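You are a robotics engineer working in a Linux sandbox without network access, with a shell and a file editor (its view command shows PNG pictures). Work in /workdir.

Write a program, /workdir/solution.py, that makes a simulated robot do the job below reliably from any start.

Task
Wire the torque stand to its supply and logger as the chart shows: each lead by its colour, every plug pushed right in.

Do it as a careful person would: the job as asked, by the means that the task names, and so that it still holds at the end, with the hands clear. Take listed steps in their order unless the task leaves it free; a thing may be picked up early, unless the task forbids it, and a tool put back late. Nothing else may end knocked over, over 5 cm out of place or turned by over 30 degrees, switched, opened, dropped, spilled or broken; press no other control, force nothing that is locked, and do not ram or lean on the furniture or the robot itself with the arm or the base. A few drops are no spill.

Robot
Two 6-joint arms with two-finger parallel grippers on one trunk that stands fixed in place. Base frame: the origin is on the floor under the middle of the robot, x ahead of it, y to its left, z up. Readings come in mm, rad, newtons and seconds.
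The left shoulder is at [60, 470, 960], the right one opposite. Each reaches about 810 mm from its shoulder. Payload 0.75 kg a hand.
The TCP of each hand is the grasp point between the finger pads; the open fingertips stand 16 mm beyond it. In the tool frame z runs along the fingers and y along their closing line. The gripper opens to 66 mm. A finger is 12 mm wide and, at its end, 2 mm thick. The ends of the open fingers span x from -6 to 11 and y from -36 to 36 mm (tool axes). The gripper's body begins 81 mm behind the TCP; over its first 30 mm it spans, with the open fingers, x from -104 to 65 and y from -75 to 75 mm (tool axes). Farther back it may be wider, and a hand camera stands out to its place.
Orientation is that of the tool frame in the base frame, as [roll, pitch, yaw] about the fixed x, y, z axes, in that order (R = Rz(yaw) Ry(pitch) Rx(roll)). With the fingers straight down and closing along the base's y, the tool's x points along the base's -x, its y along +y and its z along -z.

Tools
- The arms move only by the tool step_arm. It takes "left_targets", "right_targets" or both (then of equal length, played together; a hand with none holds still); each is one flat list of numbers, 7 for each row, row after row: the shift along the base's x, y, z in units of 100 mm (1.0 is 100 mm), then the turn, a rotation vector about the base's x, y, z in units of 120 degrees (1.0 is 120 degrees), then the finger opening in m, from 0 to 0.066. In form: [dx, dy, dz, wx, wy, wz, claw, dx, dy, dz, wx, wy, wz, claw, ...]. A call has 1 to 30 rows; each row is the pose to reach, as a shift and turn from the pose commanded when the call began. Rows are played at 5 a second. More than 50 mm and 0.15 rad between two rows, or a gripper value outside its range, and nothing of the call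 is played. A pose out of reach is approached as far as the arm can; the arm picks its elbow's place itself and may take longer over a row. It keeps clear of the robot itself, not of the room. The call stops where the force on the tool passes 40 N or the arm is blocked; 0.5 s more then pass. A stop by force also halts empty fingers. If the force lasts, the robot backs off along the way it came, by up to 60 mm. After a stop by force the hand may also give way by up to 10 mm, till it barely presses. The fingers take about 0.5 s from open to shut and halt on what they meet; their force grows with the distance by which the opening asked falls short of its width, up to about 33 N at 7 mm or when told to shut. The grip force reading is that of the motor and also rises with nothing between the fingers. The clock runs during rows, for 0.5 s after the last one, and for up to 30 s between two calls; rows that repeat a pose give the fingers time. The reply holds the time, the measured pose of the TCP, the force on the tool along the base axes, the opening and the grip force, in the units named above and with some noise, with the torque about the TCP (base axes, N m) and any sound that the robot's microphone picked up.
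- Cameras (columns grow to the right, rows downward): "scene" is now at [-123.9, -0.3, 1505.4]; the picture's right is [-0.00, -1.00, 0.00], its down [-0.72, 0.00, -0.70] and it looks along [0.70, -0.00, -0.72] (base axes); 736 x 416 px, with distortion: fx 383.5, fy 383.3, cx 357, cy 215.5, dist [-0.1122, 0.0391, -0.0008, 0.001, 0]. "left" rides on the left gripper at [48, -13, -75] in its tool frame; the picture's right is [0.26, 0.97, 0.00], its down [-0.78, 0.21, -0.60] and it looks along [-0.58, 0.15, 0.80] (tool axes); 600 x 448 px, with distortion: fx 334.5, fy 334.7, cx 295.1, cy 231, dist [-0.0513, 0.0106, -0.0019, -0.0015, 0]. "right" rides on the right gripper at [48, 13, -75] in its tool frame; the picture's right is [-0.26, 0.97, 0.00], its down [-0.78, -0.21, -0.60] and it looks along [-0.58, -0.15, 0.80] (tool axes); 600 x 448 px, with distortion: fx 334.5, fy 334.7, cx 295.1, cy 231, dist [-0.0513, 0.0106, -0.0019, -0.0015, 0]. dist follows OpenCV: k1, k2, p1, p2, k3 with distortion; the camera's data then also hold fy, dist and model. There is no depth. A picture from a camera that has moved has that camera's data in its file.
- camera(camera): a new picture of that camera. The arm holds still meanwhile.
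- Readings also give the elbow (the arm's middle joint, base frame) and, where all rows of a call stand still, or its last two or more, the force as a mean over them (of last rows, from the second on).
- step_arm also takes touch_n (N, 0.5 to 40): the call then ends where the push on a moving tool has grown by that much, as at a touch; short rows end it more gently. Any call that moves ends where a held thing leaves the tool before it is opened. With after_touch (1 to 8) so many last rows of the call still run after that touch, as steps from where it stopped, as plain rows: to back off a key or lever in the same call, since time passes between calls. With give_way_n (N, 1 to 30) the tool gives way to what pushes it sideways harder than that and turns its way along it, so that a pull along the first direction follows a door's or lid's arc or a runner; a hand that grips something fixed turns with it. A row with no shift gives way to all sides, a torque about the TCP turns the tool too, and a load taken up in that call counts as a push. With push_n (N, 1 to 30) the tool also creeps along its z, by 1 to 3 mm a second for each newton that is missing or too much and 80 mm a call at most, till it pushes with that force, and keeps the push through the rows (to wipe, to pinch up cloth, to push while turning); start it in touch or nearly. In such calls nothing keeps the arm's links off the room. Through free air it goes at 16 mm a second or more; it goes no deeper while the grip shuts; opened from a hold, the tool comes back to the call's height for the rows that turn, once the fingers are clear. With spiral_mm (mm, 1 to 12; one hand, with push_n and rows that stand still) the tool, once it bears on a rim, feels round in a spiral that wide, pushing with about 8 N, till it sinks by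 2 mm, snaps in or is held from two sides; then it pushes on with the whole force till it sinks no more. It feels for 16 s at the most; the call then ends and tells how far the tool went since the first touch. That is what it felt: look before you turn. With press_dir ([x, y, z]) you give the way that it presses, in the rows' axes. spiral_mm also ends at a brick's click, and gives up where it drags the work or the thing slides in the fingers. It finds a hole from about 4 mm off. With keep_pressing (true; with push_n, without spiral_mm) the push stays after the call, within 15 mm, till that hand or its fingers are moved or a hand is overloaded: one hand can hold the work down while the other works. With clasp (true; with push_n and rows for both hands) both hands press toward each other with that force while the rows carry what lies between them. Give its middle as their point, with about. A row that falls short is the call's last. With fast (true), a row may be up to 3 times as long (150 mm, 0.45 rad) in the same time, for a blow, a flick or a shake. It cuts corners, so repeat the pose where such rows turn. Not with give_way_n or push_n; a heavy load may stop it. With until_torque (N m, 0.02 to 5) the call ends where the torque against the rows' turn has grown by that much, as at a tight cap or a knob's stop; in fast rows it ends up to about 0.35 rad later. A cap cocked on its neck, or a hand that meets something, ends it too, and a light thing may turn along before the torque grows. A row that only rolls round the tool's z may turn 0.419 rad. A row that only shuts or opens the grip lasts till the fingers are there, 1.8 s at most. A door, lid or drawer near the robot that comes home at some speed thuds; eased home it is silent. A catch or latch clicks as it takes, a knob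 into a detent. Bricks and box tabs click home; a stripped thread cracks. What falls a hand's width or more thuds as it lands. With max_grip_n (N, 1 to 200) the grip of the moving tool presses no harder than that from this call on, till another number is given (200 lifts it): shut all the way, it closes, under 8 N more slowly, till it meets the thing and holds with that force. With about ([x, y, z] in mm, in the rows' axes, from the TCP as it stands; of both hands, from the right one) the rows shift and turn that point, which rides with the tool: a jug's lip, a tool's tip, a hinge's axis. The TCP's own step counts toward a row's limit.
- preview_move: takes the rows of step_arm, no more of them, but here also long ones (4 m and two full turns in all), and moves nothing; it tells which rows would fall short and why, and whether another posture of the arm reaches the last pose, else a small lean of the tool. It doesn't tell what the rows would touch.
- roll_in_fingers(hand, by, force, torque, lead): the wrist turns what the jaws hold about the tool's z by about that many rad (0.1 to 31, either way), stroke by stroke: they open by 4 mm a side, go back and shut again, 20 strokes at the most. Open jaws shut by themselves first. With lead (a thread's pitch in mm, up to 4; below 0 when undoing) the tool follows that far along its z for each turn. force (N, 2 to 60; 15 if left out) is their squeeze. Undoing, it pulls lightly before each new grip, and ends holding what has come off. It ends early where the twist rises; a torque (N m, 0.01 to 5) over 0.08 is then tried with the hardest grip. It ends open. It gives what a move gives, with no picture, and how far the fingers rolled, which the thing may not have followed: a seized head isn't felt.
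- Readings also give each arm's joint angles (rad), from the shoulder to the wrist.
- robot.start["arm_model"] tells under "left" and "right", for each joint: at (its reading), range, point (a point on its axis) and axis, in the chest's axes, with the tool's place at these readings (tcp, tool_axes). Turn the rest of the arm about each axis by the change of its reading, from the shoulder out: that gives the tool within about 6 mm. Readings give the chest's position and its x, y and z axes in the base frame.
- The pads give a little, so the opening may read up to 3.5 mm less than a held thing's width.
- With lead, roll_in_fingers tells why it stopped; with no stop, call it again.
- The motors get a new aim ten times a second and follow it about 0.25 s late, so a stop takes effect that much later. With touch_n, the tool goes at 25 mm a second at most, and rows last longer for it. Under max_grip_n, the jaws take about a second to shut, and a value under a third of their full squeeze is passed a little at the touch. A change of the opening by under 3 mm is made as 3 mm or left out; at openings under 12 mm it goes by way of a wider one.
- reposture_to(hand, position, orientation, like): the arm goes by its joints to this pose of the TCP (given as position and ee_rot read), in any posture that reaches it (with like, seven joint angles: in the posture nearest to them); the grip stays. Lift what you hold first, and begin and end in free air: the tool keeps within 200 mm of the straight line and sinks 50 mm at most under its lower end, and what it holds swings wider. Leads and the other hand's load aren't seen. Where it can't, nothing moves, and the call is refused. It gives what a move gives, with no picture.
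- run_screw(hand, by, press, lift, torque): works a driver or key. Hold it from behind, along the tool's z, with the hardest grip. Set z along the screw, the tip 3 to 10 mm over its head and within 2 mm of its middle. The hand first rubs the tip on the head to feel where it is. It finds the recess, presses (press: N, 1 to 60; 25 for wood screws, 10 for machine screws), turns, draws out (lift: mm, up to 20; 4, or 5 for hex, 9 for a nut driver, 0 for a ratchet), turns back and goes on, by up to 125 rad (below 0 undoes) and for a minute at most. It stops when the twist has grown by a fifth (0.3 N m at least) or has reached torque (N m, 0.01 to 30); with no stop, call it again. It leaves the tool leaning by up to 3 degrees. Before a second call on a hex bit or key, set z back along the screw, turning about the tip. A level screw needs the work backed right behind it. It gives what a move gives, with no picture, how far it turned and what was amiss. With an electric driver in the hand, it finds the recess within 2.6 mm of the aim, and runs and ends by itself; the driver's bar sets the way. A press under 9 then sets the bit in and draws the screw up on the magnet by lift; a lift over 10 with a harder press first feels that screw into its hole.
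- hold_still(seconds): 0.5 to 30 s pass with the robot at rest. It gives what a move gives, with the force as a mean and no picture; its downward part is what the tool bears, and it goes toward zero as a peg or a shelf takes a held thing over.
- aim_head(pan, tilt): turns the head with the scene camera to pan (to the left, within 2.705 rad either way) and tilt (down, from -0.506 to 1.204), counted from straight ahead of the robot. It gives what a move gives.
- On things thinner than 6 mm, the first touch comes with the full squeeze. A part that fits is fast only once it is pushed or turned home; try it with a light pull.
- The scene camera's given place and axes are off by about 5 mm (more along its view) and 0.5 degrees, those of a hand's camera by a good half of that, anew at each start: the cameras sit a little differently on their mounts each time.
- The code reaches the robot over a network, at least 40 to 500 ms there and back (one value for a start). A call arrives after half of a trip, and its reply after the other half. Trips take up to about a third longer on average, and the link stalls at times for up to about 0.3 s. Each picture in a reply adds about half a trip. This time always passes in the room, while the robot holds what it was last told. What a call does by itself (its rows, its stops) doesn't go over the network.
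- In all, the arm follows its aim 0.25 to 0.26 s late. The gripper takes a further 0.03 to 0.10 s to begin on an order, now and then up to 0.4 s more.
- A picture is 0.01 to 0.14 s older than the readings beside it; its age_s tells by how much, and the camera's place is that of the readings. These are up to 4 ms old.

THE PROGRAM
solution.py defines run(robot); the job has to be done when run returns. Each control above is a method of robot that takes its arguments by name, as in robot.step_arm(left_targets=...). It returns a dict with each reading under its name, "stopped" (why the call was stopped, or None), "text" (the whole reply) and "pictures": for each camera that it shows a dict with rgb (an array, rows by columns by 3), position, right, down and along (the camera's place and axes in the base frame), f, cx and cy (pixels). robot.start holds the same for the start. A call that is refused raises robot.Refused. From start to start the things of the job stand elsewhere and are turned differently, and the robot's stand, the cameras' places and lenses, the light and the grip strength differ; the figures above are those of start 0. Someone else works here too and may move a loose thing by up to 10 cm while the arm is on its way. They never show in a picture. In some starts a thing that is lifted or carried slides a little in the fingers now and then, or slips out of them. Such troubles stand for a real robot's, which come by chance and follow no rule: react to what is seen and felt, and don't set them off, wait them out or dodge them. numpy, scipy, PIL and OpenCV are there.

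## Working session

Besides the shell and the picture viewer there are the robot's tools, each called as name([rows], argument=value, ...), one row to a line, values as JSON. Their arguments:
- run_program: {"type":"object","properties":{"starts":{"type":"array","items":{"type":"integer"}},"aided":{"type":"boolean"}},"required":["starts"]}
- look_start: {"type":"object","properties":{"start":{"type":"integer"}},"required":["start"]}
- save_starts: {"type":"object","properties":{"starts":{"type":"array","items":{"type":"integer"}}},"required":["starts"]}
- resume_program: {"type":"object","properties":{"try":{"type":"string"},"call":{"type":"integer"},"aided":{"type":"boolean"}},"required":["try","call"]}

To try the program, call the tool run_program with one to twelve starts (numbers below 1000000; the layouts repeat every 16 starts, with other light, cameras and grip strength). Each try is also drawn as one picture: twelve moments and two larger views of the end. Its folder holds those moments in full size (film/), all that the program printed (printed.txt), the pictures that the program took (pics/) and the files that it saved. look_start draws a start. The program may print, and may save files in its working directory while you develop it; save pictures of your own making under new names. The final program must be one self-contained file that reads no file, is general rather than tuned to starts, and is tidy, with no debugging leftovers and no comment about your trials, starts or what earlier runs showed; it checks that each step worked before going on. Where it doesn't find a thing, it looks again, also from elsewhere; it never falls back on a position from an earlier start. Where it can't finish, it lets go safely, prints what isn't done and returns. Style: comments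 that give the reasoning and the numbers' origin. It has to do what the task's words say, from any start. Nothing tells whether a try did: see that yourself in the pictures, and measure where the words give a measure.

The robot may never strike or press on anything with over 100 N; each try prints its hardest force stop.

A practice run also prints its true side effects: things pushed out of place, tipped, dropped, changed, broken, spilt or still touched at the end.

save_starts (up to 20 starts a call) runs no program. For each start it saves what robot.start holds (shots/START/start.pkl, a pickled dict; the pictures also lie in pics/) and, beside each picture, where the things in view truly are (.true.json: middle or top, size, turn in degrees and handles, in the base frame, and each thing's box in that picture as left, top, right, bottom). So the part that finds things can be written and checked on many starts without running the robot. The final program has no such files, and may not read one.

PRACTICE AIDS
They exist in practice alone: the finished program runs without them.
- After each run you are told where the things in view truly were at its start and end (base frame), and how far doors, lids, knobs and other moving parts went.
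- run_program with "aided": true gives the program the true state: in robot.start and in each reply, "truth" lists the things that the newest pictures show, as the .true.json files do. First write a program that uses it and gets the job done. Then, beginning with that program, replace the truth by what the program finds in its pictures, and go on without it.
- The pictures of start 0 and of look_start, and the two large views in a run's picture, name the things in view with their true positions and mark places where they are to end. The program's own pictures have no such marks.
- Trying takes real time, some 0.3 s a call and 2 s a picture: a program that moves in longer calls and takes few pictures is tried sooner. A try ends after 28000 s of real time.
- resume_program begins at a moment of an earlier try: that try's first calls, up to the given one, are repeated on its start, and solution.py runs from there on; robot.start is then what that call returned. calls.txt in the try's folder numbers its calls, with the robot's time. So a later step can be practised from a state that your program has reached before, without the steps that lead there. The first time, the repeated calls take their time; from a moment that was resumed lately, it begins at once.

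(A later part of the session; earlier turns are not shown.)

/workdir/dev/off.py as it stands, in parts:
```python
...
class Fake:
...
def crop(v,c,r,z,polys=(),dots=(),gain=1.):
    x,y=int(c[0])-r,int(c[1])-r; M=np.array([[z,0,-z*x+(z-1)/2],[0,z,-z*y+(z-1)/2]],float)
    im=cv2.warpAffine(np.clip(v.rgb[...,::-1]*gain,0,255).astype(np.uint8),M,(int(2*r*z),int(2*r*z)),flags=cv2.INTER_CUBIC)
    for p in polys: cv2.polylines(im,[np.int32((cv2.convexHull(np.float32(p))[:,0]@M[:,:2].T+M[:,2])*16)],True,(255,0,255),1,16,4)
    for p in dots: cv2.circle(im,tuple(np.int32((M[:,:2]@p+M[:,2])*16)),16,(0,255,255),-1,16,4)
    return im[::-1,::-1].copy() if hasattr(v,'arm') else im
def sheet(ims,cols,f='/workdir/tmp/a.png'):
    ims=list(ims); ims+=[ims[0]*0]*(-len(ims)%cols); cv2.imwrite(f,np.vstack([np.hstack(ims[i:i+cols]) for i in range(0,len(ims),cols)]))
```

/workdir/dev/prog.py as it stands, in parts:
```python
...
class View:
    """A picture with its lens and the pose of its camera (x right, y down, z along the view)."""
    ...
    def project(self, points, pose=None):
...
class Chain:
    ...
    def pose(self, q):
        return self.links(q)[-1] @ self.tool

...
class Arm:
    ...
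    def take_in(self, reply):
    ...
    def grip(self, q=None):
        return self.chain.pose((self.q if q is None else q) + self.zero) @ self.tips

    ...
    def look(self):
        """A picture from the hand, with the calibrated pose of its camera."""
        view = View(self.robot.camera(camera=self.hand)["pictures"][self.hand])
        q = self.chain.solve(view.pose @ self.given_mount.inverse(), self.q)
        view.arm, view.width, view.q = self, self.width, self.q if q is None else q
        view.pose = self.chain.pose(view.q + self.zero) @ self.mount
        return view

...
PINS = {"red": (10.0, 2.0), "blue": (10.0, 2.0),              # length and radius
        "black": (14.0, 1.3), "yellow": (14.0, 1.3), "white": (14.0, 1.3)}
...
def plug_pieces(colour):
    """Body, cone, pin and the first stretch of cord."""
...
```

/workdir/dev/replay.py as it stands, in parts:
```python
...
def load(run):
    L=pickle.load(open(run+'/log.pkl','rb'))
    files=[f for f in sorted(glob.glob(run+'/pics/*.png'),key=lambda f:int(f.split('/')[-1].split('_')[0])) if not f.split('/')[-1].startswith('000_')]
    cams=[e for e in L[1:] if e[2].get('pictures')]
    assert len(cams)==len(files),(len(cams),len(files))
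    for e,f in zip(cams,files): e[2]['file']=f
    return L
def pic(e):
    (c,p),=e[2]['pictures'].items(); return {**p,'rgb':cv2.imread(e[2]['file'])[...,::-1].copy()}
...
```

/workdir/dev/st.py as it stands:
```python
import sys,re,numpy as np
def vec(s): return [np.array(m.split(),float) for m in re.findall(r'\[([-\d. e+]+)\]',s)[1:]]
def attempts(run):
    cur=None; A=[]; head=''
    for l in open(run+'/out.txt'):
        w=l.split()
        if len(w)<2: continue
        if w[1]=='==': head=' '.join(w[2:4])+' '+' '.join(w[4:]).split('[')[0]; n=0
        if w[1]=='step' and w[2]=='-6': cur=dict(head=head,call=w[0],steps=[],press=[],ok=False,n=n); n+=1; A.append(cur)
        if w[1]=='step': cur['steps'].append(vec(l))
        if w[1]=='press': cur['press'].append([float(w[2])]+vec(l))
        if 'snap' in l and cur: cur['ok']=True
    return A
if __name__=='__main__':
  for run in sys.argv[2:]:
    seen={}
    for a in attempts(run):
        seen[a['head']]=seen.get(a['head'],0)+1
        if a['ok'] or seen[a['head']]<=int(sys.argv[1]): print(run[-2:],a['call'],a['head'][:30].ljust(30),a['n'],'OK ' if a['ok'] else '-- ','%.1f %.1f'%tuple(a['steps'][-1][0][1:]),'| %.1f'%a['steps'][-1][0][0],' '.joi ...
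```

View /workdir/runs/020_start12/film.png

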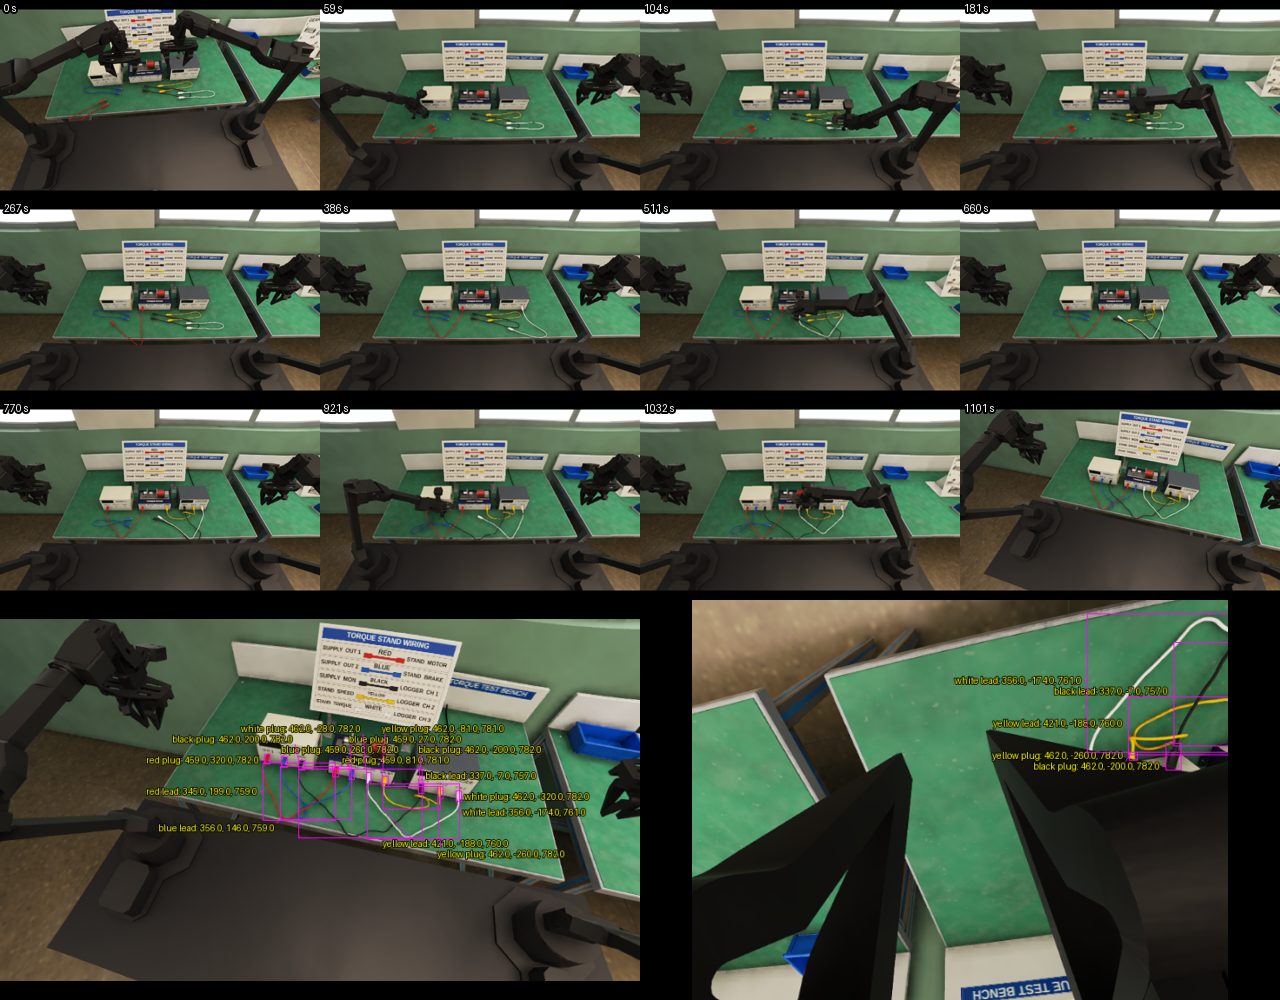

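```bash
cd /workdir; python3 dev/st.py 4 runs/020_start*; sed -n '/^\[351\]/,/^\[404\]/p' runs/020_start8/out.txt | cut -c1-170
```

```text
t0 [82] white right LOGGER CH 3        0 --  -0.7 -1.1 | 0.0 0.5 0.5 0.5 F -10
t0 [96] white right LOGGER CH 3        1 OK  -0.0 -0.5 | 0.8 0.8 2.9 4.2 7.2 9.6 11.4 13.1 13.6 F -29
t0 [133] red left SUPPLY OUT 1          0 --  0.4 0.3 | 0.3 0.5 0.7 0.8 F -12
t0 [147] red left SUPPLY OUT 1          1 OK  0.5 -1.4 | 0.3 1.0 2.7 3.5 5.2 5.3 5.5 8.8 9.1 F -29
t0 [203] red left STAND MOTOR           0 OK  1.1 -0.3 | 0.4 1.6 2.1 2.1 2.3 4.0 5.1 5.8 8.4 9.6 F -26
t0 [260] yellow right LOGGER CH 2       0 OK  2.2 -0.3 | 0.9 1.0 1.0 1.1 5.4 9.3 12.7 14.7 15.6 F -34
t0 [297] yellow right STAND SPEED       0 OK  -0.1 -0.3 | 1.4 2.3 3.7 6.0 8.2 9.5 13.1 13.6 F -33
t0 [333] white right STAND TORQUE       0 OK  0.6 -0.4 | 1.4 2.5 3.3 4.5 7.3 9.3 9.9 12.1 14.2 14.4 F -32
t1 [82] white right STAND TORQUE       0 OK  1.0 -0.7 | 1.0 3.2 4.7 8.8 10.8 13.3 14.9 F -22
t1 [117] white right LOGGER CH 3        0 OK  -0.4 -0.7 | 1.6 2.7 4.0 7.4 9.4 11.9 14.0 14.2 F -27
t1 [154] yellow right LOGGER CH 2       0 OK  0.1 -0.5 | 1.2 1.8 3.3 6.8 8.3 9.4 12.8 15.0 F -23
t1 [191] black right LOGGER CH 1        0 --  -0.1 0.9 | 1.7 3.2 3.2 3.9 4.0 4.0 4.0 4.1 4.6 4.8 4.9 F -30
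t1 [212] black right LOGGER CH 1        1 --  0.0 -0.4 | 1.4 3.1 3.1 3.2 3.3 3.4 3.5 3.5 3.6 4.5 9.0 F -29
t1 [233] black right LOGGER CH 1        2 --  0.8 1.4 | 2.1 2.9 3.0 3.0 3.1 3.5 3.7 4.1 7.0 13.2 F -25
t1 [274] red left STAND MOTOR           0 OK  -0.4 -0.4 | 0.8 2.2 3.5 5.4 7.0 9.8 9.9 F -24
t1 [308] red left SUPPLY OUT 1          0 OK  -0.2 -0.8 | 1.2 2.1 3.3 4.4 5.7 8.9 9.1 F -25
12 [81] red left STAND MOTOR           0 OK  -0.4 -0.0 | 0.2 1.7 3.2 3.9 4.9 4.8 5.4 5.6 5.7 5.8 9.9 F -23
12 [119] red left SUPPLY OUT 1          0 OK  -0.6 -0.6 | 1.6 2.8 4.3 6.4 7.3 9.7 10.0 F -28
12 [154] white right LOGGER CH 3        0 OK  -1.7 -0.8 | -0.1 0.8 1.1 1.3 1.3 5.3 9.3 14.0 14.4 F -29
12 [192] black right LOGGER CH 1        0 --  -0.7 -0.1 | 1.0 1.4 1.7 2.1 2.2 5.5 8.7 9.4 9.6 10.2 12.7 F -29
12 [213] black right LOGGER CH 1        1 OK  0.6 0.1 | 1.4 1.9 1.9 2.0 2.0 2.2 6.1 8.9 10.8 13.6 15.3 F -26
12 [252] white right STAND TORQUE       0 --  -0.3 -1.2 | 0.3 0.4 0.5 0.6 F -12
12 [266] white right STAND TORQUE       1 --  1.4 -0.5 | -1.2 -1.2 -1.2 -1.2 F -13
12 [280] white right STAND TORQUE       2 --  1.6 -0.9 | -0.0 -0.0 0.1 0.1 F -13
12 [294] white right STAND TORQUE       3 --  0.1 0.1 | -0.0 -0.0 0.5 1.0 F -11
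12 [330] yellow right LOGGER CH 2       0 OK  0.6 -0.7 | 1.9 3.2 4.6 7.1 8.2 10.0 12.9 13.6 F -23
12 [367] yellow right STAND SPEED       0 OK  0.6 -0.6 | 1.1 2.4 2.8 5.5 7.5 8.4 8.9 8.9 12.6 12.9 F -29
12 [424] blue left SUPPLY OUT 2         0 OK  -0.6 -1.8 | 1.3 2.2 3.2 4.1 4.6 5.0 7.7 9.7 9.9 F -32
12 [462] black left SUPPLY MON          0 --  -0.3 -0.2 | 1.0 1.2 1.3 1.4 1.4 1.3 1.3 1.4 1.4 1.5 3.4 F -25
12 [483] black left SUPPLY MON          1 --  -0.6 -0.1 | 1.0 1.1 1.4 1.7 1.8 1.9 2.0 2.2 8.6 10.8 14.1 F -28
12 [504] black left SUPPLY MON          2 --  -0.9 0.2 | 0.9 1.0 1.1 1.1 1.3 1.3 1.7 1.7 1.9 1.9 2.7 F -32
12 [525] black left SUPPLY MON          3 OK  -1.7 -0.5 | 0.2 2.0 2.1 2.2 2.4 2.4 7.1 9.3 11.1 15.7 16.0 F -30
12 [565] white right STAND TORQUE       0 OK  -0.2 -0.3 | 1.1 1.6 3.8 6.9 8.8 13.4 13.7 F -25
12 [602] blue left STAND BRAKE          0 OK  -0.7 0.6 | 1.1 1.6 2.1 4.1 5.7 9.2 10.1 F -23
t8 [79] red left STAND MOTOR           0 OK  -0.3 -0.3 | 1.0 2.4 2.5 2.5 3.2 5.4 6.6 9.2 10.5 F -21
t8 [116] red left SUPPLY OUT 1          0 OK  0.3 -0.9 | 1.0 1.7 1.9 2.0 2.0 2.1 2.1 2.2 4.9 6.0 8.6 F -21
t8 [155] yellow right STAND SPEED       0 OK  0.6 -0.0 | 0.6 2.3 3.0 3.5 7.1 9.6 13.7 13.9 F -28
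t8 [190] yellow right LOGGER CH 2       0 OK  -1.2 0.0 | 0.8 1.3 1.8 2.7 3.9 8.1 10.0 14.3 14.5 F -30
t8 [227] white right STAND TORQUE       0 OK  0.5 -1.1 | 1.7 2.5 2.8 3.4 7.2 10.0 13.7 14.3 F -33
t8 [264] blue left SUPPLY OUT 2         0 OK  0.5 -0.2 | 0.1 1.7 2.1 2.6 5.2 6.1 10.2 10.6 F -26
t8 [319] blue left STAND BRAKE          0 OK  0.9 0.2 | 0.5 2.0 2.1 3.5 4.5 5.0 5.7 6.1 8.0 8.9 10.2 F -23
t8 [369] black right LOGGER CH 1        0 --  0.3 0.1 | 1.3 1.4 1.5 1.5 1.6 1.6 1.6 2.1 2.1 2.1 2.7 F -32
t8 [390] black right LOGGER CH 1        1 --  -0.7 -0.5 | 0.6 3.0 5.3 5.5 5.9 6.3 6.4 6.4 6.6 6.6 7.1 F -32
t8 [411] black right LOGGER CH 1        2 --  -0.9 -1.4 | 1.6 3.8 3.9 3.9 4.0 4.0 4.2 4.1 4.1 4.4 5.1 F -36
t8 [432] black right LOGGER CH 1        3 --  -0.0 -0.7 | 1.4 4.5 4.7 4.8 4.8 4.9 5.0 5.0 5.1 5.1 5.2 F -32
[351]   black [-85.   4.] 120 LOGGER CH 1 0.81 right 0.00
[351]   black [-107. -640.] 162 SUPPLY MON 2.08 right 0.00
[351]   white [-43. -26.] 174 LOGGER CH 3 None 0.00
[351] == black right LOGGER CH 1 [-85.    4.    6.5] 120.00
[353] hover [ 2.04 -1.98  0.  ] 1.23 0.80 (0.38, -0.15, 0.0, False)
[353] landing [0.   0.   0.04 0.   0.14 0.   0.22 0.   0.17 0.   0.07]
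[355] near [-0.2   0.19 -0.62] 0.50 z 6.44 offset 0 0.00
[358] down [ 1.82 -1.48  0.17] [-4.91 -5.55  3.55]
[359] shut 11.80 [-14.22   0.    -2.61]
[361] load [ 0.52 -0.18 -0.47] [ 0.31  4.4  -1.02] 0.46 1 11.80
[364] load [ 0.15 -0.08 -0.27] [ 0.31  2.02 -0.17] 0.46 1 11.80
[366] load [ 0.1  -0.08 -0.6 ] [-0.03  3.05 -0.64] 0.47 1 11.80
[366] marks [0.14 0.03] [-0.03  0.06] [-0.07  0.04]
[368] load [ 0.11 -0.04 -0.12] [-0.13  1.25 -0.24] 0.47 1 11.80
[368] marks [ 0.14 -0.2 ]
[369] step -6 [-7.04 -0.26 -0.57] [-0.06  0.71  1.93]
[370] step -3.50 [-3.01 -0.89 -0.11] [-3.69 -2.47  1.87]
[371] step -1.50 [-0.91  0.88 -0.09] [-3.94 -2.95  1.88]
[372] step 1.50 [1.32 0.28 0.14] [-4.75 -2.9   1.42]
[373] press 6 [1.42 0.27 0.05] [-9.61 -2.63  1.74] 11.80
[374] press 10 [ 1.51  0.28 -0.11] [-13.92  -2.46   3.96] 11.80
[375] press 14 [ 1.49  0.23 -0.14] [-16.95  -1.56   2.32] 11.80
[376] press 18 [ 1.59  0.18 -0.14] [-21.6   -0.17  -0.35] 11.80
[377] press 21 [ 1.6   0.09 -0.22] [-23.26   0.59  -1.27] 11.80
[378] press 24 [ 1.6   0.09 -0.22] [-25.24  -1.23  -0.47] 11.80
[379] press 27 [ 2.12  0.12 -0.27] [-27.82   2.34  -2.24] 11.80
[380] press 30 [ 2.12  0.25 -0.26] [-28.35  -1.33   0.42] 11.80
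[381] press 32 [ 2.1   0.14 -0.41] [-31.83  -0.85   0.09] 11.80
[382] press 34 [2.73 0.01 0.17] [-32.25   0.81  -0.79] 11.80
[382] MISS
[387] load [-0.51 -0.   -1.08] [-0.14  0.95  0.36] 0.48 1 11.80
[387] marks [ 0.22 -0.01] [0.07 0.07] [0.   0.07]
[389] load [ 4.8  -0.52 -2.09] [-0.33  2.78  1.15] 0.52 15 11.80
[389] marks [-0.07  0.09]
[390] step -6 [-5.88 -1.31 -0.1 ] [1.05 0.09 1.56]
[391] step -3.50 [-3.9  -0.01 -0.13] [-3.69 -2.97  2.19]
[392] step -1.50 [-1.9   0.06 -0.13] [-3.66 -2.68  1.9 ]
[393] step 1.50 [ 0.6  -0.67 -0.52] [-3.76 -2.53  1.95]
[394] press 6 [ 2.97 -3.2  -0.23] [-3.11 -2.06  1.34] 11.80
[395] press 10 [ 5.33 -2.02  2.2 ] [-10.69  -5.13   1.37] 11.80
[396] press 14 [ 5.51 -1.62  1.73] [-17.76  -6.69   4.91] 11.80
[397] press 18 [ 5.91 -1.29  1.03] [-20.94  -5.83   4.82] 11.80
[398] press 21 [ 6.32 -1.22  0.03] [-23.78  -5.74   3.5 ] 11.80
[399] press 24 [ 6.4  -1.24 -0.22] [-24.16  -5.05   2.42] 11.80
[400] press 27 [ 6.41 -1.2  -0.22] [-25.78  -4.12  -0.44] 11.80
[401] press 30 [ 6.6  -1.28 -0.44] [-28.91  -2.92  -0.48] 11.80
[402] press 32 [ 6.61 -1.21 -0.42] [-30.72  -5.32  -0.01] 11.80
[403] press 34 [ 7.09 -1.39 -0.67] [-31.71  -4.53  -1.42] 11.80
[403] MISS
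[408] load [-2.18  0.2   2.05] [  0.61 -14.17  -0.4 ] 0.60 15 11.80
[408] marks [0.02 0.02] [-0.14  0.08] [-0.18  0.1 ]
[410] load [ 0.12 -0.06 -0.17] [-0.22  1.25 -0.29] 0.62 1 11.80
[410] marks [ 0.31 -0.01] [0.16 0.12]
[411] step -6 [-4.71  0.69  0.9 ] [0.66 1.07 1.17]
[412] step -3.50 [-3.36 -0.46  0.11] [-4.39 -2.82  0.85]
[413] step -1.50 [-1.31 -0.95 -1.2 ] [-4.92 -2.7   1.25]
[414] step 1.50 [ 1.59 -0.9  -1.4 ] [-4.45 -3.05  0.91]
[415] press 6 [ 3.8  -2.15 -0.37] [-6.23 -1.82  0.06] 11.80
[416] press 10 [ 3.92 -2.08 -0.34] [-12.07  -4.56   0.61] 11.80
[417] press 14 [ 3.9  -2.06 -0.4 ] [-16.23  -6.82  -0.1 ] 11.80
[418] press 18 [ 3.99 -2.12 -0.4 ] [-20.13  -6.94  -0.96] 11.80
[419] press 21 [ 3.96 -2.11 -0.46] [-20.55  -5.16  -1.4 ] 11.80
[420] press 24 [ 4.15 -2.05 -0.37] [-22.54  -3.55  -1.47] 11.80
[421] press 27 [ 4.12 -2.   -0.33] [-26.75  -8.35  -1.29] 11.80
[422] press 30 [ 4.12 -2.   -0.33] [-27.04  -6.31  -1.65] 11.80
[423] press 32 [ 4.41 -2.03 -0.26] [-32.4   -7.57  -0.12] 11.80
[424] press 34 [ 5.12 -1.69  0.47] [-36.22  -9.99   0.78] 11.80
[424] MISS
[429] load [-0.07 -0.15 -1.42] [-0.55  5.61 -0.77] 0.53 1 11.80
[429] marks [0.16 0.07] [-0.01  0.15] [-0.02  0.14]
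[431] load [ 3.6  -0.48 -2.  ] [-0.04 -1.95 -0.05] 0.53 15 11.80
[431] marks [ 0.11 -0.22] [-0.04 -0.09]
[432] step -6 [-5.68  0.72 -1.2 ] [-2.85 -1.84 -0.39]
[433] step -3.50 [-3.75 -1.08 -0.7 ] [-3.58 -2.44  1.56]
[434] step -1.50 [-1.14 -0.5  -0.61] [-4.1  -3.16  0.92]
[435] step 1.50 [ 1.4  -0.01 -0.65] [-4.29 -3.54  0.68]
[436] press 6 [ 4.49 -0.83  2.04] [-6.17 -2.95  1.46] 11.80
[437] press 10 [ 4.68 -0.82  1.82] [-15.29  -5.85   5.69] 11.80
[438] press 14 [ 4.8  -0.84  1.77] [-16.93  -2.24   4.65] 11.80
[439] press 18 [ 4.78 -0.87  1.72] [-17.92  -2.68   5.61] 11.80
[440] press 21 [ 4.87 -0.98  1.62] [-24.13  -3.69   5.15] 11.80
[441] press 24 [ 5.04 -0.92  1.65] [-25.67  -3.63   4.39] 11.80
[442] press 27 [ 5.03 -0.87  1.63] [-29.65  -5.08   4.89] 11.80
[443] press 30 [ 5.12 -1.17  1.53] [-31.26  -2.07   3.75] 11.80
[444] press 32 [ 5.13 -1.03  1.53] [-31.31  -2.2    3.93] 11.80
[445] press 34 [ 5.23 -1.06  1.53] [-31.91  -3.21   4.39] 11.80
[445] MISS
[448] PRINT the black plug doesn't go into LOGGER CH 1; looking again
[448] real 881.43 cpu 49.26
```

```bash
cd /workdir; python3 dev/v.py 020_start8 0.8 3 50,60,500,380 284 295 343 355 357 365 368 372 383
```

```text
(no output)
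```

View /workdir/tmp/a.png

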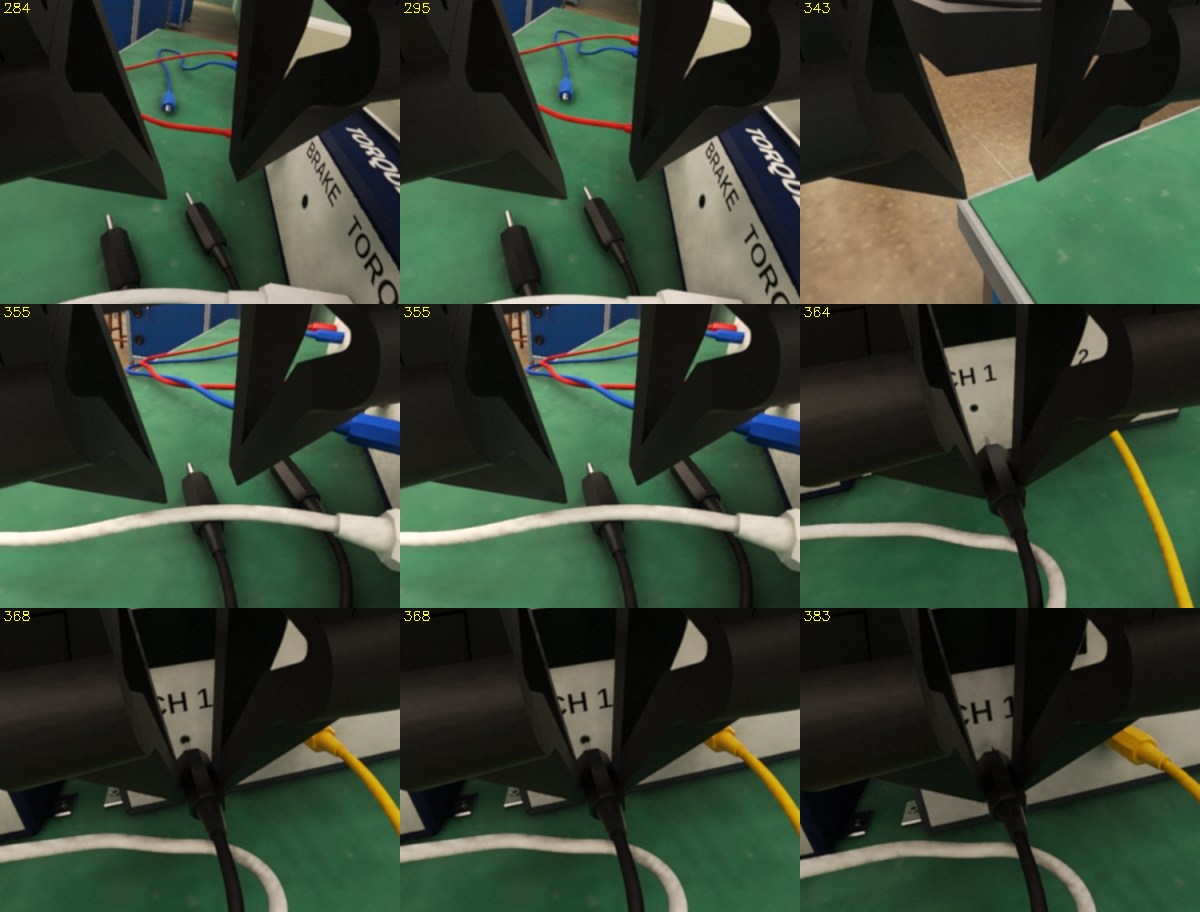

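```bash
cd /workdir; cat dev/off.py; cat dev/t19.py | head -40; sed -n 1,114p src/40_boxes.py
```

```text
import sys,os; sys.path.insert(0,'/workdir/dev')
from replay import *
import prog; from prog import *
np.set_printoptions(precision=2,suppress=True,linewidth=220)
class Fake:
    def __init__(s,st): s.start=st
    def camera(s,camera): return {'pictures':{camera:pic(s.e)}}
def session(run,ncal=11,fresh=False):
    "calibrates offline; returns arms, cal, L and a function giving the view of call i"
    L=load(run); rob=Fake(L[0][2]); A={h:Arm(rob,h) for h in ('left','right')}
    def view(i):
        h=L[i][1]['camera']
        if h=='scene': return View(pic(L[i]))
        j=max(k for k in range(i) if 'left_position' in L[k][2]); A[h].take_in(L[j][2]); rob.e=L[i]; return A[h].look()
    cams=[i for i,e in enumerate(L) if e[0]=='camera']; f=run+'/cal.pkl'
    if os.path.exists(f) and not fresh:
        boxes,values=pickle.load(open(f,'rb')); cal=Calibration(list(A.values()),Pose(*boxes)); cal.values=values
        arms,cal.room.boxes=cal.unpack(values)
        for a,(z,m) in arms.items(): a.zero,a.mount=z,m
    else:
        cal=Calibration(list(A.values()),find_row(view(cams[0])))
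        for h in A:
            g=0
            for i in cams:
                if L[i][1]['camera']==h and g<ncal and 'target' not in L[i][2]: g+=bool(cal.add(view(i),45 if g<2 else 20))
        pickle.dump(((cal.first_row.p,cal.first_row.R),cal.values),open(f,'wb'))
    return A,cal,L,view
def true_pose(t): return flat_pose(*t['centre'],np.radians(t['yaw']+(-90 if t['name'][:3] in ('red','blu') else 90)))
def crop(v,c,r,z,polys=(),dots=(),gain=1.):
    x,y=int(c[0])-r,int(c[1])-r; M=np.array([[z,0,-z*x+(z-1)/2],[0,z,-z*y+(z-1)/2]],float)
    im=cv2.warpAffine(np.clip(v.rgb[...,::-1]*gain,0,255).astype(np.uint8),M,(int(2*r*z),int(2*r*z)),flags=cv2.INTER_CUBIC)
    for p in polys: cv2.polylines(im,[np.int32((cv2.convexHull(np.float32(p))[:,0]@M[:,:2].T+M[:,2])*16)],True,(255,0,255),1,16,4)
    for p in dots: cv2.circle(im,tuple(np.int32((M[:,:2]@p+M[:,2])*16)),16,(0,255,255),-1,16,4)
    return im[::-1,::-1].copy() if hasattr(v,'arm') else im
def sheet(ims,cols,f='/workdir/tmp/a.png'):
    ims=list(ims); ims+=[ims[0]*0]*(-len(ims)%cols); cv2.imwrite(f,np.vstack([np.hstack(ims[i:i+cols]) for i in range(0,len(ims),cols)]))
from off import *
import prog,inspect,collections
src=inspect.getsource(find_edges).replace("    contrast = own[pick] - beyond[pick]\n","    windows=255*(windows/255)**GAMMA; ok=np.linalg.norm(own[pick]-beyond[pick],axis=1)>14\n    own, beyond = windows[..., :3].mean(-1), windows[..., -3:].mean(-1)\n    contrast = own[pick] - beyond[pick]\n").replace("(np.linalg.norm(contrast, axis=1) > 14)","ok")
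exec(src,prog.__dict__)
for run in [f'runs/014_start{s}' for s in range(8,16)]:
    A,cal,L,view=session(run); R=collections.defaultdict(list); k=0
    for i in [i for i,e in enumerate(L) if 'target' in e[2]]:
        v=view(i); t=L[i][2]['target']; c=t['name'].split()[0]; P=true_pose(t)@Pose((19.75-PINS[c][0]/2,0,0)); P.p[2]=cal.room.bench+6.5
        if t['centre'][2]>746.5 or v.arm.grip(v.q).p[2]>cal.room.bench+45: continue
        r=[]
        for g in (1,1.6,2.2):
            prog.GAMMA=g; f=fit_plug(v,c,P,[8,8,8,.2,.03,.1],reaches=(12,8,4,2,1.5,1.5)); r.append(body_middle(f.pose)[2]-cal.room.bench-6.5)
        R[c[:3]+v.arm.hand[0]].append(r)
    print(run[-2:],' '.join(f'{c}'+str(np.mean(r,0).round(1)).replace('  ',' ') for c,r in sorted(R.items(),key=lambda x:x[0][::-1])))

# ---------------------------------------------------------------- finding the boxes


def panel_points(right_up):
    right_up = np.asarray(right_up, float).reshape(-1, 2)
    return np.c_[np.zeros(len(right_up)), -right_up[:, 0], right_up[:, 1] + SOCKET_HEIGHT]


def box_pattern(box):
    """Points in a box's frame that look light (1) or dark (0) from the head: the panel and what borders it."""
    edge, top = box.half_width, box.height

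    def patch(value, xs, ys, zs):
        grid = np.stack(np.meshgrid(xs, ys, zs), -1).reshape(-1, 3)
        return np.c_[grid, np.full(len(grid), value)]

    across = np.linspace(12 - edge, edge - 12, 9)
    parts = [patch(1, [0], across, [14, 25, 51]), patch(1, [0], [12 - edge, edge - 12], [20, 32, 42]),
             patch(0, [-3, -12], across, [0]), patch(0, [0], [-edge - 7, edge + 7], [10, 20, 30])]
    if box.name != "STAND":
        parts += [patch(0, [0], [22, 40, 58, 76], [93]), patch(1, [0], across[:4], [77])]
    parts.append(patch(box.name == "SUPPLY", [10, 25], across, [top]))
    return np.vstack(parts)


def grid(xs, ys):
    return np.stack(np.meshgrid(xs, ys), -1).reshape(-1, 2)


def find_row(view):
    """The pose of the row of boxes (that of the stand) from the head's picture, to about a centimetre, or None."""
    light = cv2.GaussianBlur(np.sqrt(view.rgb.min(2)), (0, 0), 0.8)
    patterns = [box_pattern(box) + [0, box.place, 0, 0] for box in BOXES]

    def match(pattern, places, yaw):
        points = np.c_[places, np.full(len(places), BENCH_HEIGHT)][:, None] + pattern[:, :3] @ turn(Z * yaw).T
        seen = np.nan_to_num(view.sample(view.project(points), light))
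        seen -= seen.mean(1, keepdims=True)
        wanted = pattern[:, 3] - pattern[:, 3].mean()
        return seen @ wanted / (norm(wanted) * np.sqrt((seen ** 2).sum(1) + len(wanted)))

    # First coarsely over all that the arms could reach, then finely round the best place.
    place, yaw = np.array([520.0, 0.0]), 0.0
    for places, yaws in ((grid(np.arange(-180, 181, 8), np.arange(-240, 241, 12)), np.arange(-0.4, 0.41, 0.025)),
                         (grid(np.arange(-12, 13, 1), np.arange(-16, 17, 1)), np.arange(-0.03, 0.031, 0.005))):
        score = np.array([np.mean([match(pattern, place + places, yaw + more) for pattern in patterns], 0)
                          for more in yaws])
        a, b = np.unravel_index(score.argmax(), score.shape)
        place, yaw = place + places[b], yaw + yaws[a]
    return flat_pose(*place, BENCH_HEIGHT, yaw) if score.max() > 0.6 else None


def dark_marks(view):
    """The centroids of small dark marks on a light, colourless ground: letters and sockets."""
    grey = view.rgb.mean(2)
    disk = cv2.getStructuringElement(cv2.MORPH_ELLIPSE, (25, 25))
    ground = cv2.blur(cv2.morphologyEx(cv2.GaussianBlur(grey, (0, 0), 1), cv2.MORPH_CLOSE, disk), (5, 5))
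    ink = np.clip((0.85 - grey / (ground + 1)) / 0.5, 0, 1)
    dark = grey < 0.6 * cv2.dilate(ground, np.ones((5, 5)))
    _, labels, stats, _ = cv2.connectedComponentsWithStats(dark.astype(np.uint8))
    marks = []
    for label, (x, y, w, h, area) in enumerate(stats):
        if not 8 <= area <= 1500 or max(w, h) > 70 or min(x, y, grey.shape[1] - x - w, grey.shape[0] - y - h) < 4:
            continue
        window = np.s_[y - 4:y + h + 4, x - 4:x + w + 4]
        own = (labels[window] == label).astype(np.uint8)
        near, wide = (cv2.dilate(own, np.ones((size, size))) > 0 for size in (3, 7))
        ring = view.rgb[window][wide & ~near & (labels[window] == 0)]
        if len(ring) < 5:
            continue
        around = np.median(ring, 0)
        if around.min() < 40 or around.min() < 0.7 * around.max():
            continue
        weight = ink[window] * near + 1e-9
        rows, columns = np.mgrid[window]
        marks.append((np.average(columns, weights=weight), np.average(rows, weights=weight)))
    return np.array(marks).reshape(-1, 2)


def match_panel(view, marks, box, pose, reach):
    """Which of a panel's marks lie where in the picture, if the panel is within `reach` of `pose`; or None."""
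    if len(marks) < 8:
        return None
    local = pose.inverse()
    eye, rays = local(view.pose.p), view.rays(marks) @ local.R.T
    flat = (eye - rays * (eye[0] / np.maximum(rays[:, :1], 1e-3)))[:, 1:] * [-1, 1] - [0, SOCKET_HEIGHT]
    tree = cKDTree(flat)
    # Every pairing of a seen mark with a known one votes for a shift, at several turns, sizes and shears.
    middle, best = box.marks.mean(0), (0,)
    for angle in np.arange(-0.1, 0.11, 0.02):
        for size in np.arange(0.88, 1.13, 0.02):
            for shear in (-0.07, 0.0, 0.07):
                known = middle + (box.marks - middle) @ (size * np.array([[1, angle], [shear - angle, 1]]))
                shifts = (flat[:, None] - known).reshape(-1, 2)
                shifts = shifts[np.abs(shifts).max(1) < reach]
                if len(shifts) > 6:
                    votes = np.maximum(0, 1 - ((shifts[:, None] - shifts) ** 2).sum(2) / 6).sum(1)
                    if votes.max() > best[0]:
                        best = (votes.max(), known + shifts[votes.argmax()])
    if best[0] < 5.5:
        return None
    distance, index = tree.query(best[1])
    good, points, six = distance < 2, pose(panel_points(box.marks)), np.zeros(6)
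    for gate in (3.0, 1.5, 0.7):
        six = robust_fit(lambda six: np.r_[
            (view.project(points[good], view.pose @ nudge(six)) - marks[index[good]]).ravel(),
            six / [50, 50, 50, 0.25, 0.25, 0.25]], six, gate / 2)
        distance, index = cKDTree(marks).query(view.project(points, view.pose @ nudge(six)))
        good = distance < gate
        if good.sum() < 8:
            return None
    return panel_points(box.marks)[good], marks[index[good]]
```

```bash
cd /workdir; cat dev/replay.py; cat > dev/ck.py <<'E'
from off import *
import io,zlib,types
def restore(run,n,L):
    C=pickle.load(open(run+'/cks.pkl','rb')); k=max(k for k in C if k<=n); rob=Fake(L[0][2])
    class U(pickle.Unpickler):
        def persistent_load(s,key): return rob if key=='robot' else None if key=='none' else getattr(prog,key)
    return U(io.BytesIO(zlib.decompress(C[k]))).load(),rob,k
class Run:
    "a run with the job state of its checkpoints"
    def __init__(s,run):
        s.run=run=run if run.startswith('runs') else 'runs/'+run; s.L=load(run); s.C=sorted(pickle.load(open(run+'/cks.pkl','rb')))
        s.cams=[i for i,e in enumerate(s.L) if e[0]=='camera']
    def at(s,i):
        "job, view of the last picture at or before call i"
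        L=s.L; i=max(k for k in s.cams if k<=i); job,rob,k=restore(s.run,max(i,s.C[0]),L); h=L[i][1]['camera']
        if h=='scene': v=View(pic(L[i])); v.pose=v.pose@job.head_error; return job,v
        a=job.arms[h=='right']; j=max(k for k in range(i) if 'left_position' in L[k][2]); a.take_in(L[j][2]); rob.e=L[i]
        return job,a.look()
def gam(v,g=0.55):
    w=types.SimpleNamespace(**v.__dict__); w.rgb=255*(v.rgb/255)**g; return w
E
cat > dev/t21.py <<'E'
from ck import *
ims=[]
for run,calls in (('020_start8',(364,368,383)),('020_start12',(457,461,476)),('020_start1',(186,190,205))):
    R=Run(run)
    for i in calls:
        job,v=R.at(i); a=v.arm; P=a.grip(v.q)@a.load
        ims.append(crop(gam(v),v.project(P((-10,0,0))),65,3,[v.project(P(p)) for p in plug_pieces('black')[:3]] if i==calls[1] else []))
sheet(ims,3)
E
python3 dev/t21.py; grep -hE "==|load|shut" runs/020_start12/out.txt | cut -c1-110 | head -70
```

```text
import sys,pickle,glob,numpy as np,cv2; sys.path.insert(0,'/workdir/dev')
class End(BaseException): pass
def load(run):
    L=pickle.load(open(run+'/log.pkl','rb'))
    files=[f for f in sorted(glob.glob(run+'/pics/*.png'),key=lambda f:int(f.split('/')[-1].split('_')[0])) if not f.split('/')[-1].startswith('000_')]
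    cams=[e for e in L[1:] if e[2].get('pictures')]
    assert len(cams)==len(files),(len(cams),len(files))
    for e,f in zip(cams,files): e[2]['file']=f
    return L
def pic(e):
    (c,p),=e[2]['pictures'].items(); return {**p,'rgb':cv2.imread(e[2]['file'])[...,::-1].copy()}
class Replay:
    class Refused(Exception): pass
    def __init__(s,run,upto=10**9): s.L=load(run); s.start=s.L[0][2]; s.i=0; s.upto=min(upto,len(s.L)-1)
    def __getattr__(s,name):
        def f(**kw):
            if s.i>=s.upto: raise End()
            s.i+=1; n,k,r=s.L[s.i]
            if n!=name or set(k)!=set(kw): print('DIVERGED at',s.i,n,name); raise End()
            if r.get('pictures'): r={**r,'pictures':{list(r['pictures'])[0]:pic(s.L[s.i])}}
            return r
        return f
[64] == red left STAND MOTOR [-157.   268.     6.5] -60.00
[72] shut 11.80 [-10.98   0.    -4.11]
[74] load [ 0.14 -0.41 -0.61] [0.74 2.53 0.68] 0.85 1 11.80
[76] load [-0.11 -0.02 -0.1 ] [ 0.36 -0.16 -0.36] 0.99 1 11.80
[78] load [-0.02 -0.04  0.08] [-0.09 -0.47 -0.16] 0.94 1 11.80
[80] load [-0.01 -0.01  0.04] [-0.3  -0.24 -0.05] 0.95 1 11.80
[102] == red left SUPPLY OUT 1 [-107.   280.     6.5] 42.00
[110] shut 11.80 [-11.55   0.    -3.79]
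[112] load [ 0.17 -0.45 -0.41] [0.48 1.98 0.18] 0.86 1 11.80
[114] load [-0.05  0.02 -0.14] [0.43 0.24 0.13] 0.97 1 11.80
[116] load [-0.02 -0.01  0.02] [ 0.15 -0.18 -0.05] 0.92 1 11.80
[118] load [-0.01 -0.    0.04] [ 0.14 -0.24 -0.03] 0.93 1 11.80
[136] == white right LOGGER CH 3 [-115.  -214.     6.5] 90.00
[144] shut 11.80 [-11.65   0.    -4.21]
[146] load [ 0.03  0.74 -0.87] [0.48 3.12 0.01] 0.97 1 11.80
[149] load [-0.02  0.09 -0.32] [-0.03  1.23  0.27] 0.67 1 11.80
[151] load [-0.09 -0.03 -0.19] [-0.    0.33 -0.07] 0.62 1 11.80
[153] load [ 0.01 -0.01  0.  ] [-0.1   0.06 -0.04] 0.63 1 11.80
[173] == black right LOGGER CH 1 [-39.    2.    6.5] 78.00
[183] shut 12.00 [-12.58   0.    -2.41]
[185] load [ 0.51  0.89 -0.59] [ 0.54  3.77 -1.22] 0.39 15 12.00
[187] load [ 0.57 -0.16 -0.53] [-0.1   1.56  0.33] 0.42 15 11.80
[189] load [-0.11  0.1   0.07] [ 0.05 -1.08  0.32] 0.54 1 11.80
[191] load [ 1.37 -0.18 -0.6 ] [ 0.22 -1.57  0.45] 0.48 15 11.80
[210] load [-0.6   0.29 -2.06] [0.24 5.38 0.9 ] 0.66 1 11.80
[212] load [ 0.   -0.02 -0.01] [ 0.13  0.01 -0.23] 0.45 15 11.80
[234] == white right STAND TORQUE [-159.  -220.     6.5] 66.00
[243] shut 11.80 [-9.62  0.   -1.53]
[245] load [-0.05  0.8  -0.85] [-1.17  2.24 -0.62] 0.87 1 11.80
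[247] load [ 0.02 -0.01  0.01] [-1.27 -0.09  0.2 ] 0.92 1 11.80
[249] load [-0.1   0.02 -0.62] [-0.91  1.96 -0.09] 0.78 1 11.80
[251] load [-0.11 -0.12 -0.49] [-0.71  1.43 -0.3 ] 0.81 1 11.80
[263] load [-0.09 -0.06 -0.71] [-0.73  2.42 -0.19] 0.78 1 11.80
[265] load [-0.01  0.01 -0.06] [ 0.47  0.17 -0.02] 0.77 1 11.80
[277] load [-0.22 -0.07  0.16] [ 1.75 -1.8   0.12] 0.81 1 11.80
[279] load [0.   0.02 0.09] [ 1.08 -0.28  0.05] 0.76 1 11.80
[291] load [-0.02  0.01  0.03] [ 0.74 -0.12  0.04] 0.81 1 11.80
[293] load [-0.03 -0.01  0.02] [ 0.72 -0.19  0.  ] 0.82 1 11.80
[311] == yellow right LOGGER CH 2 [-45.  -90.    6.5] 90.00
[321] shut 12.00 [-11.59   0.    -0.18]
[323] load [-0.13  1.17 -0.96] [1.27 2.49 0.62] 0.79 1 11.80
[325] load [-0.05  0.07 -0.09] [0.82 0.15 0.3 ] 0.77 1 11.80
[327] load [ 0.01  0.06 -0.06] [0.85 0.3  0.07] 0.73 1 11.80
[329] load [-0.05 -0.04  0.02] [ 0.37 -0.3   0.02] 0.70 1 11.80
[348] == yellow right STAND SPEED [-91.  -96.    6.5] 96.00
[357] shut 11.80 [-11.5    0.    -4.32]
[359] load [ 0.71  0.99 -0.41] [-0.42  3.87 -0.93] 0.90 1 11.80
[362] load [-0.04  0.01 -0.15] [-0.27  0.31  0.32] 0.83 1 11.80
[364] load [ 0.02  0.03 -0.  ] [-0.16 -0.04  0.1 ] 0.83 1 11.80
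[366] load [-0.01 -0.04 -0.  ] [-0.68 -0.18 -0.04] 0.86 1 11.80
[387] == blue left SUPPLY OUT 2 [-35.  188.    6.5] -102.00
[395] shut 11.80 [-13.37   0.    -1.76]
[397] load [-0.12  0.59  0.2 ] [-0.49 -0.58  0.81] 0.72 1 11.80
[407] == blue left SUPPLY OUT 2 [-77.  176.    6.5] -78.00
[415] shut 11.80 [-11.04   0.    -3.96]
[417] load [ 0.24 -0.5  -0.45] [0.52 2.36 0.38] 0.90 1 11.80
[419] load [-0.17 -0.   -0.17] [ 0.23 -0.1  -0.41] 0.98 1 11.80
[421] load [-0.03 -0.06  0.08] [-0.09 -0.53 -0.21] 0.95 1 11.80
[423] load [-0.01 -0.02  0.01] [-0.31 -0.08 -0.03] 0.94 1 11.80
[443] == black left SUPPLY MON [-81.   -4.    6.5] 66.00
[453] shut 12.60 [-12.25   0.    -2.47]
[455] load [ 0.13 -0.52 -0.87] [ 0.54  3.75 -0.38] 0.49 1 12.50
[457] load [0.02 0.09 0.19] [ 0.77 -0.8   0.47] 0.51 1 12.50
[459] load [ 0.17 -0.06 -0.35] [0.71 2.1  0.35] 0.53 1 12.50
[461] load [ 0.1   0.09 -0.22] [0.81 1.36 0.38] 0.53 1 12.50
[480] load [-1.24  0.54 -1.08] [ 0.83 -1.34 -0.17] 0.62 1 11.80
[482] load [ 0.    0.1  -0.12] [0.9  0.51 0.22] 0.56 1 11.80
[501] load [-0.73 -0.15 -2.27] [ 0.06  6.15 -0.7 ] 0.57 1 11.80
[503] load [ 0.18 -0.03 -0.17] [-0.03  1.7   0.27] 0.46 1 11.80
[522] load [-0.49  0.18 -0.72] [ 0.06  0.15 -0.12] 0.48 1 11.80
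```

View /workdir/tmp/a.png

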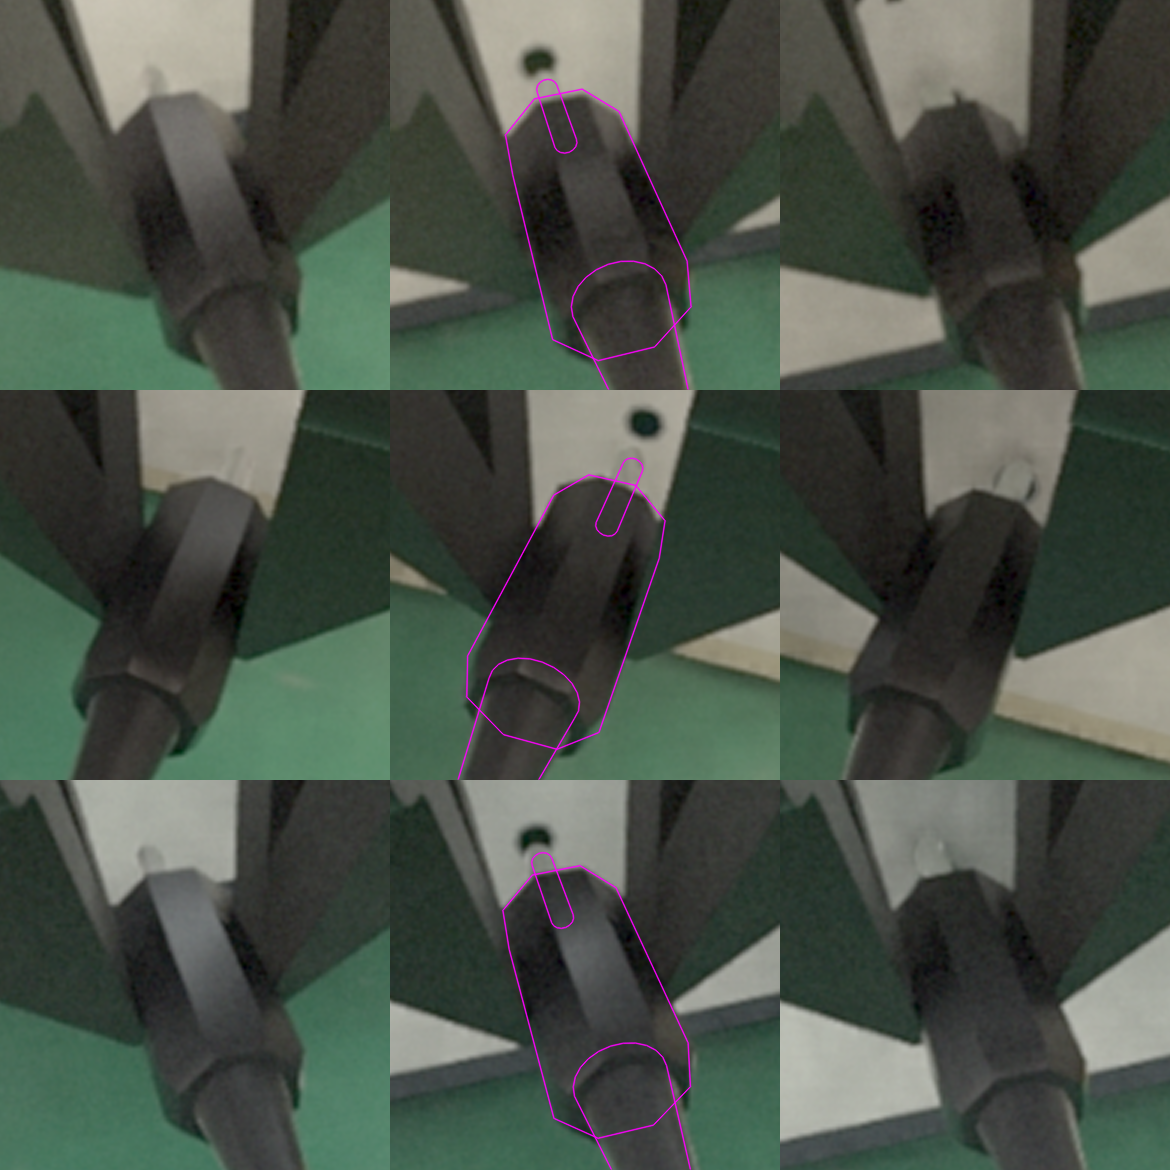

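```bash
cd /workdir; grep -l spiral dev/*.py; cat > dev/t22.py <<'E'
from ck import *
import re
ims=[]
for run in ('020_start8','020_start12','020_start1','020_start0'):
    R=Run(run); col=None; first=False
    for l in open(R.run+'/out.txt'):
        w=l.split()
        if len(w)>2 and w[1]=='==': col=w[2]; first=True
        if len(w)>2 and w[1]=='load' and first:
            first=False; i=int(w[0][1:-1])
            if i not in R.C or (col!='black' and len(ims)%2): continue
            job,v=R.at(i); a=v.arm; P=a.grip(v.q)@a.load; t=v.project(P((PINS[col][0],0,0)))
            ims.append(crop(gam(v,.7),t+[0,-8],24,4,[],[t]))
            if col=='black': ims.append(crop(gam(v,.7),t+[0,-8],24,4,[v.project(P(p)) for p in plug_pieces(col)[:3]]))
sheet(ims[:24],6)
E
python3 dev/t22.py
```

```text
dev/e4.py
```

View /workdir/tmp/a.png

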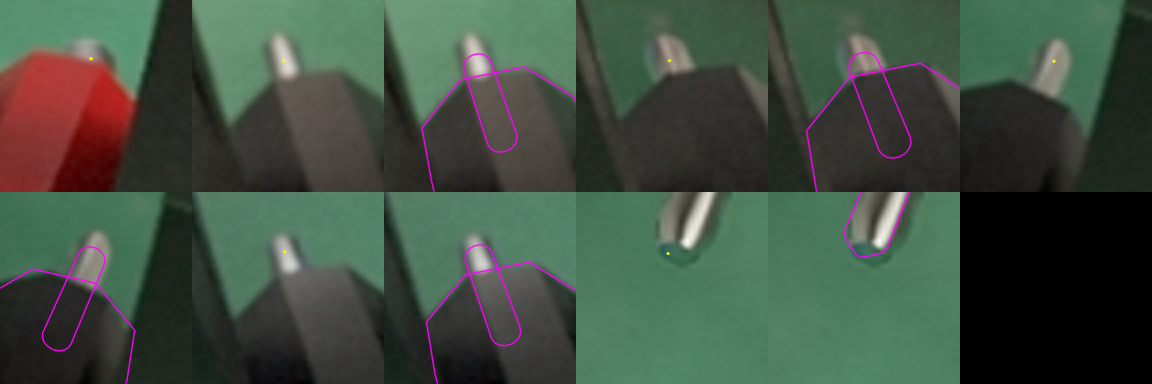

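```bash
cd /workdir; cat > dev/t22.py <<'E'
from ck import *
import re
ims=[]
for run in ('020_start8','020_start12','020_start1','020_start0'):
    R=Run(run); col=None; first=False
    for l in open(R.run+'/out.txt'):
        w=l.split()
        if len(w)>2 and w[1]=='==': col=w[2]; first=True
        if len(w)>2 and w[1]=='load' and first:
            first=False; i=int(w[0][1:-1])
            if i not in R.C or col=='black': continue
            job,v=R.at(i); a=v.arm; P=a.grip(v.q)@a.load; t=v.project(P((PINS[col][0],0,0)))
            ims.append(crop(gam(v,.7),t+[0,-8],22,4,[v.project(P(p)) for p in plug_pieces(col)[:3]]))
            cv2.putText(ims[-1],run[-2:]+':%d'%i,(2,12),0,.45,(0,255,255))
sheet(ims[:28],7)
E
python3 dev/t22.py; grep -n -B3 -A12 spiral dev/e4.py | head -60
```

```text
16-        c = held(g, 'left')
17-        g.goto('right', [440, 120, 810], tool_rot(1.3, 0.9))
18-        g.call('camera', camera='right')
19:        r = g.shift('left', [0,0,0], n=3, push_n=25, spiral_mm=5, press_dir=[1,0,0]); txt(r)
20-        c = held(g, 'left')
21-        g.call('camera', camera='right')
22-        r = g.shift('left', [0,0,0], n=10, push_n=30, press_dir=[1,0,0]); txt(r)
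23-        c = held(g, 'left')
24-        g.call('camera', camera='right')
25-        r = g.shift('left', [0,0,0], n=2, claw=0.035); txt(r)
26-        c = held(g, 'left')
27-        g.shift('left', [-10,0,40])
28-        c = held(g, 'left')
29-        g.call('camera', camera='right')
30-    finally:
31-        g.save()
```

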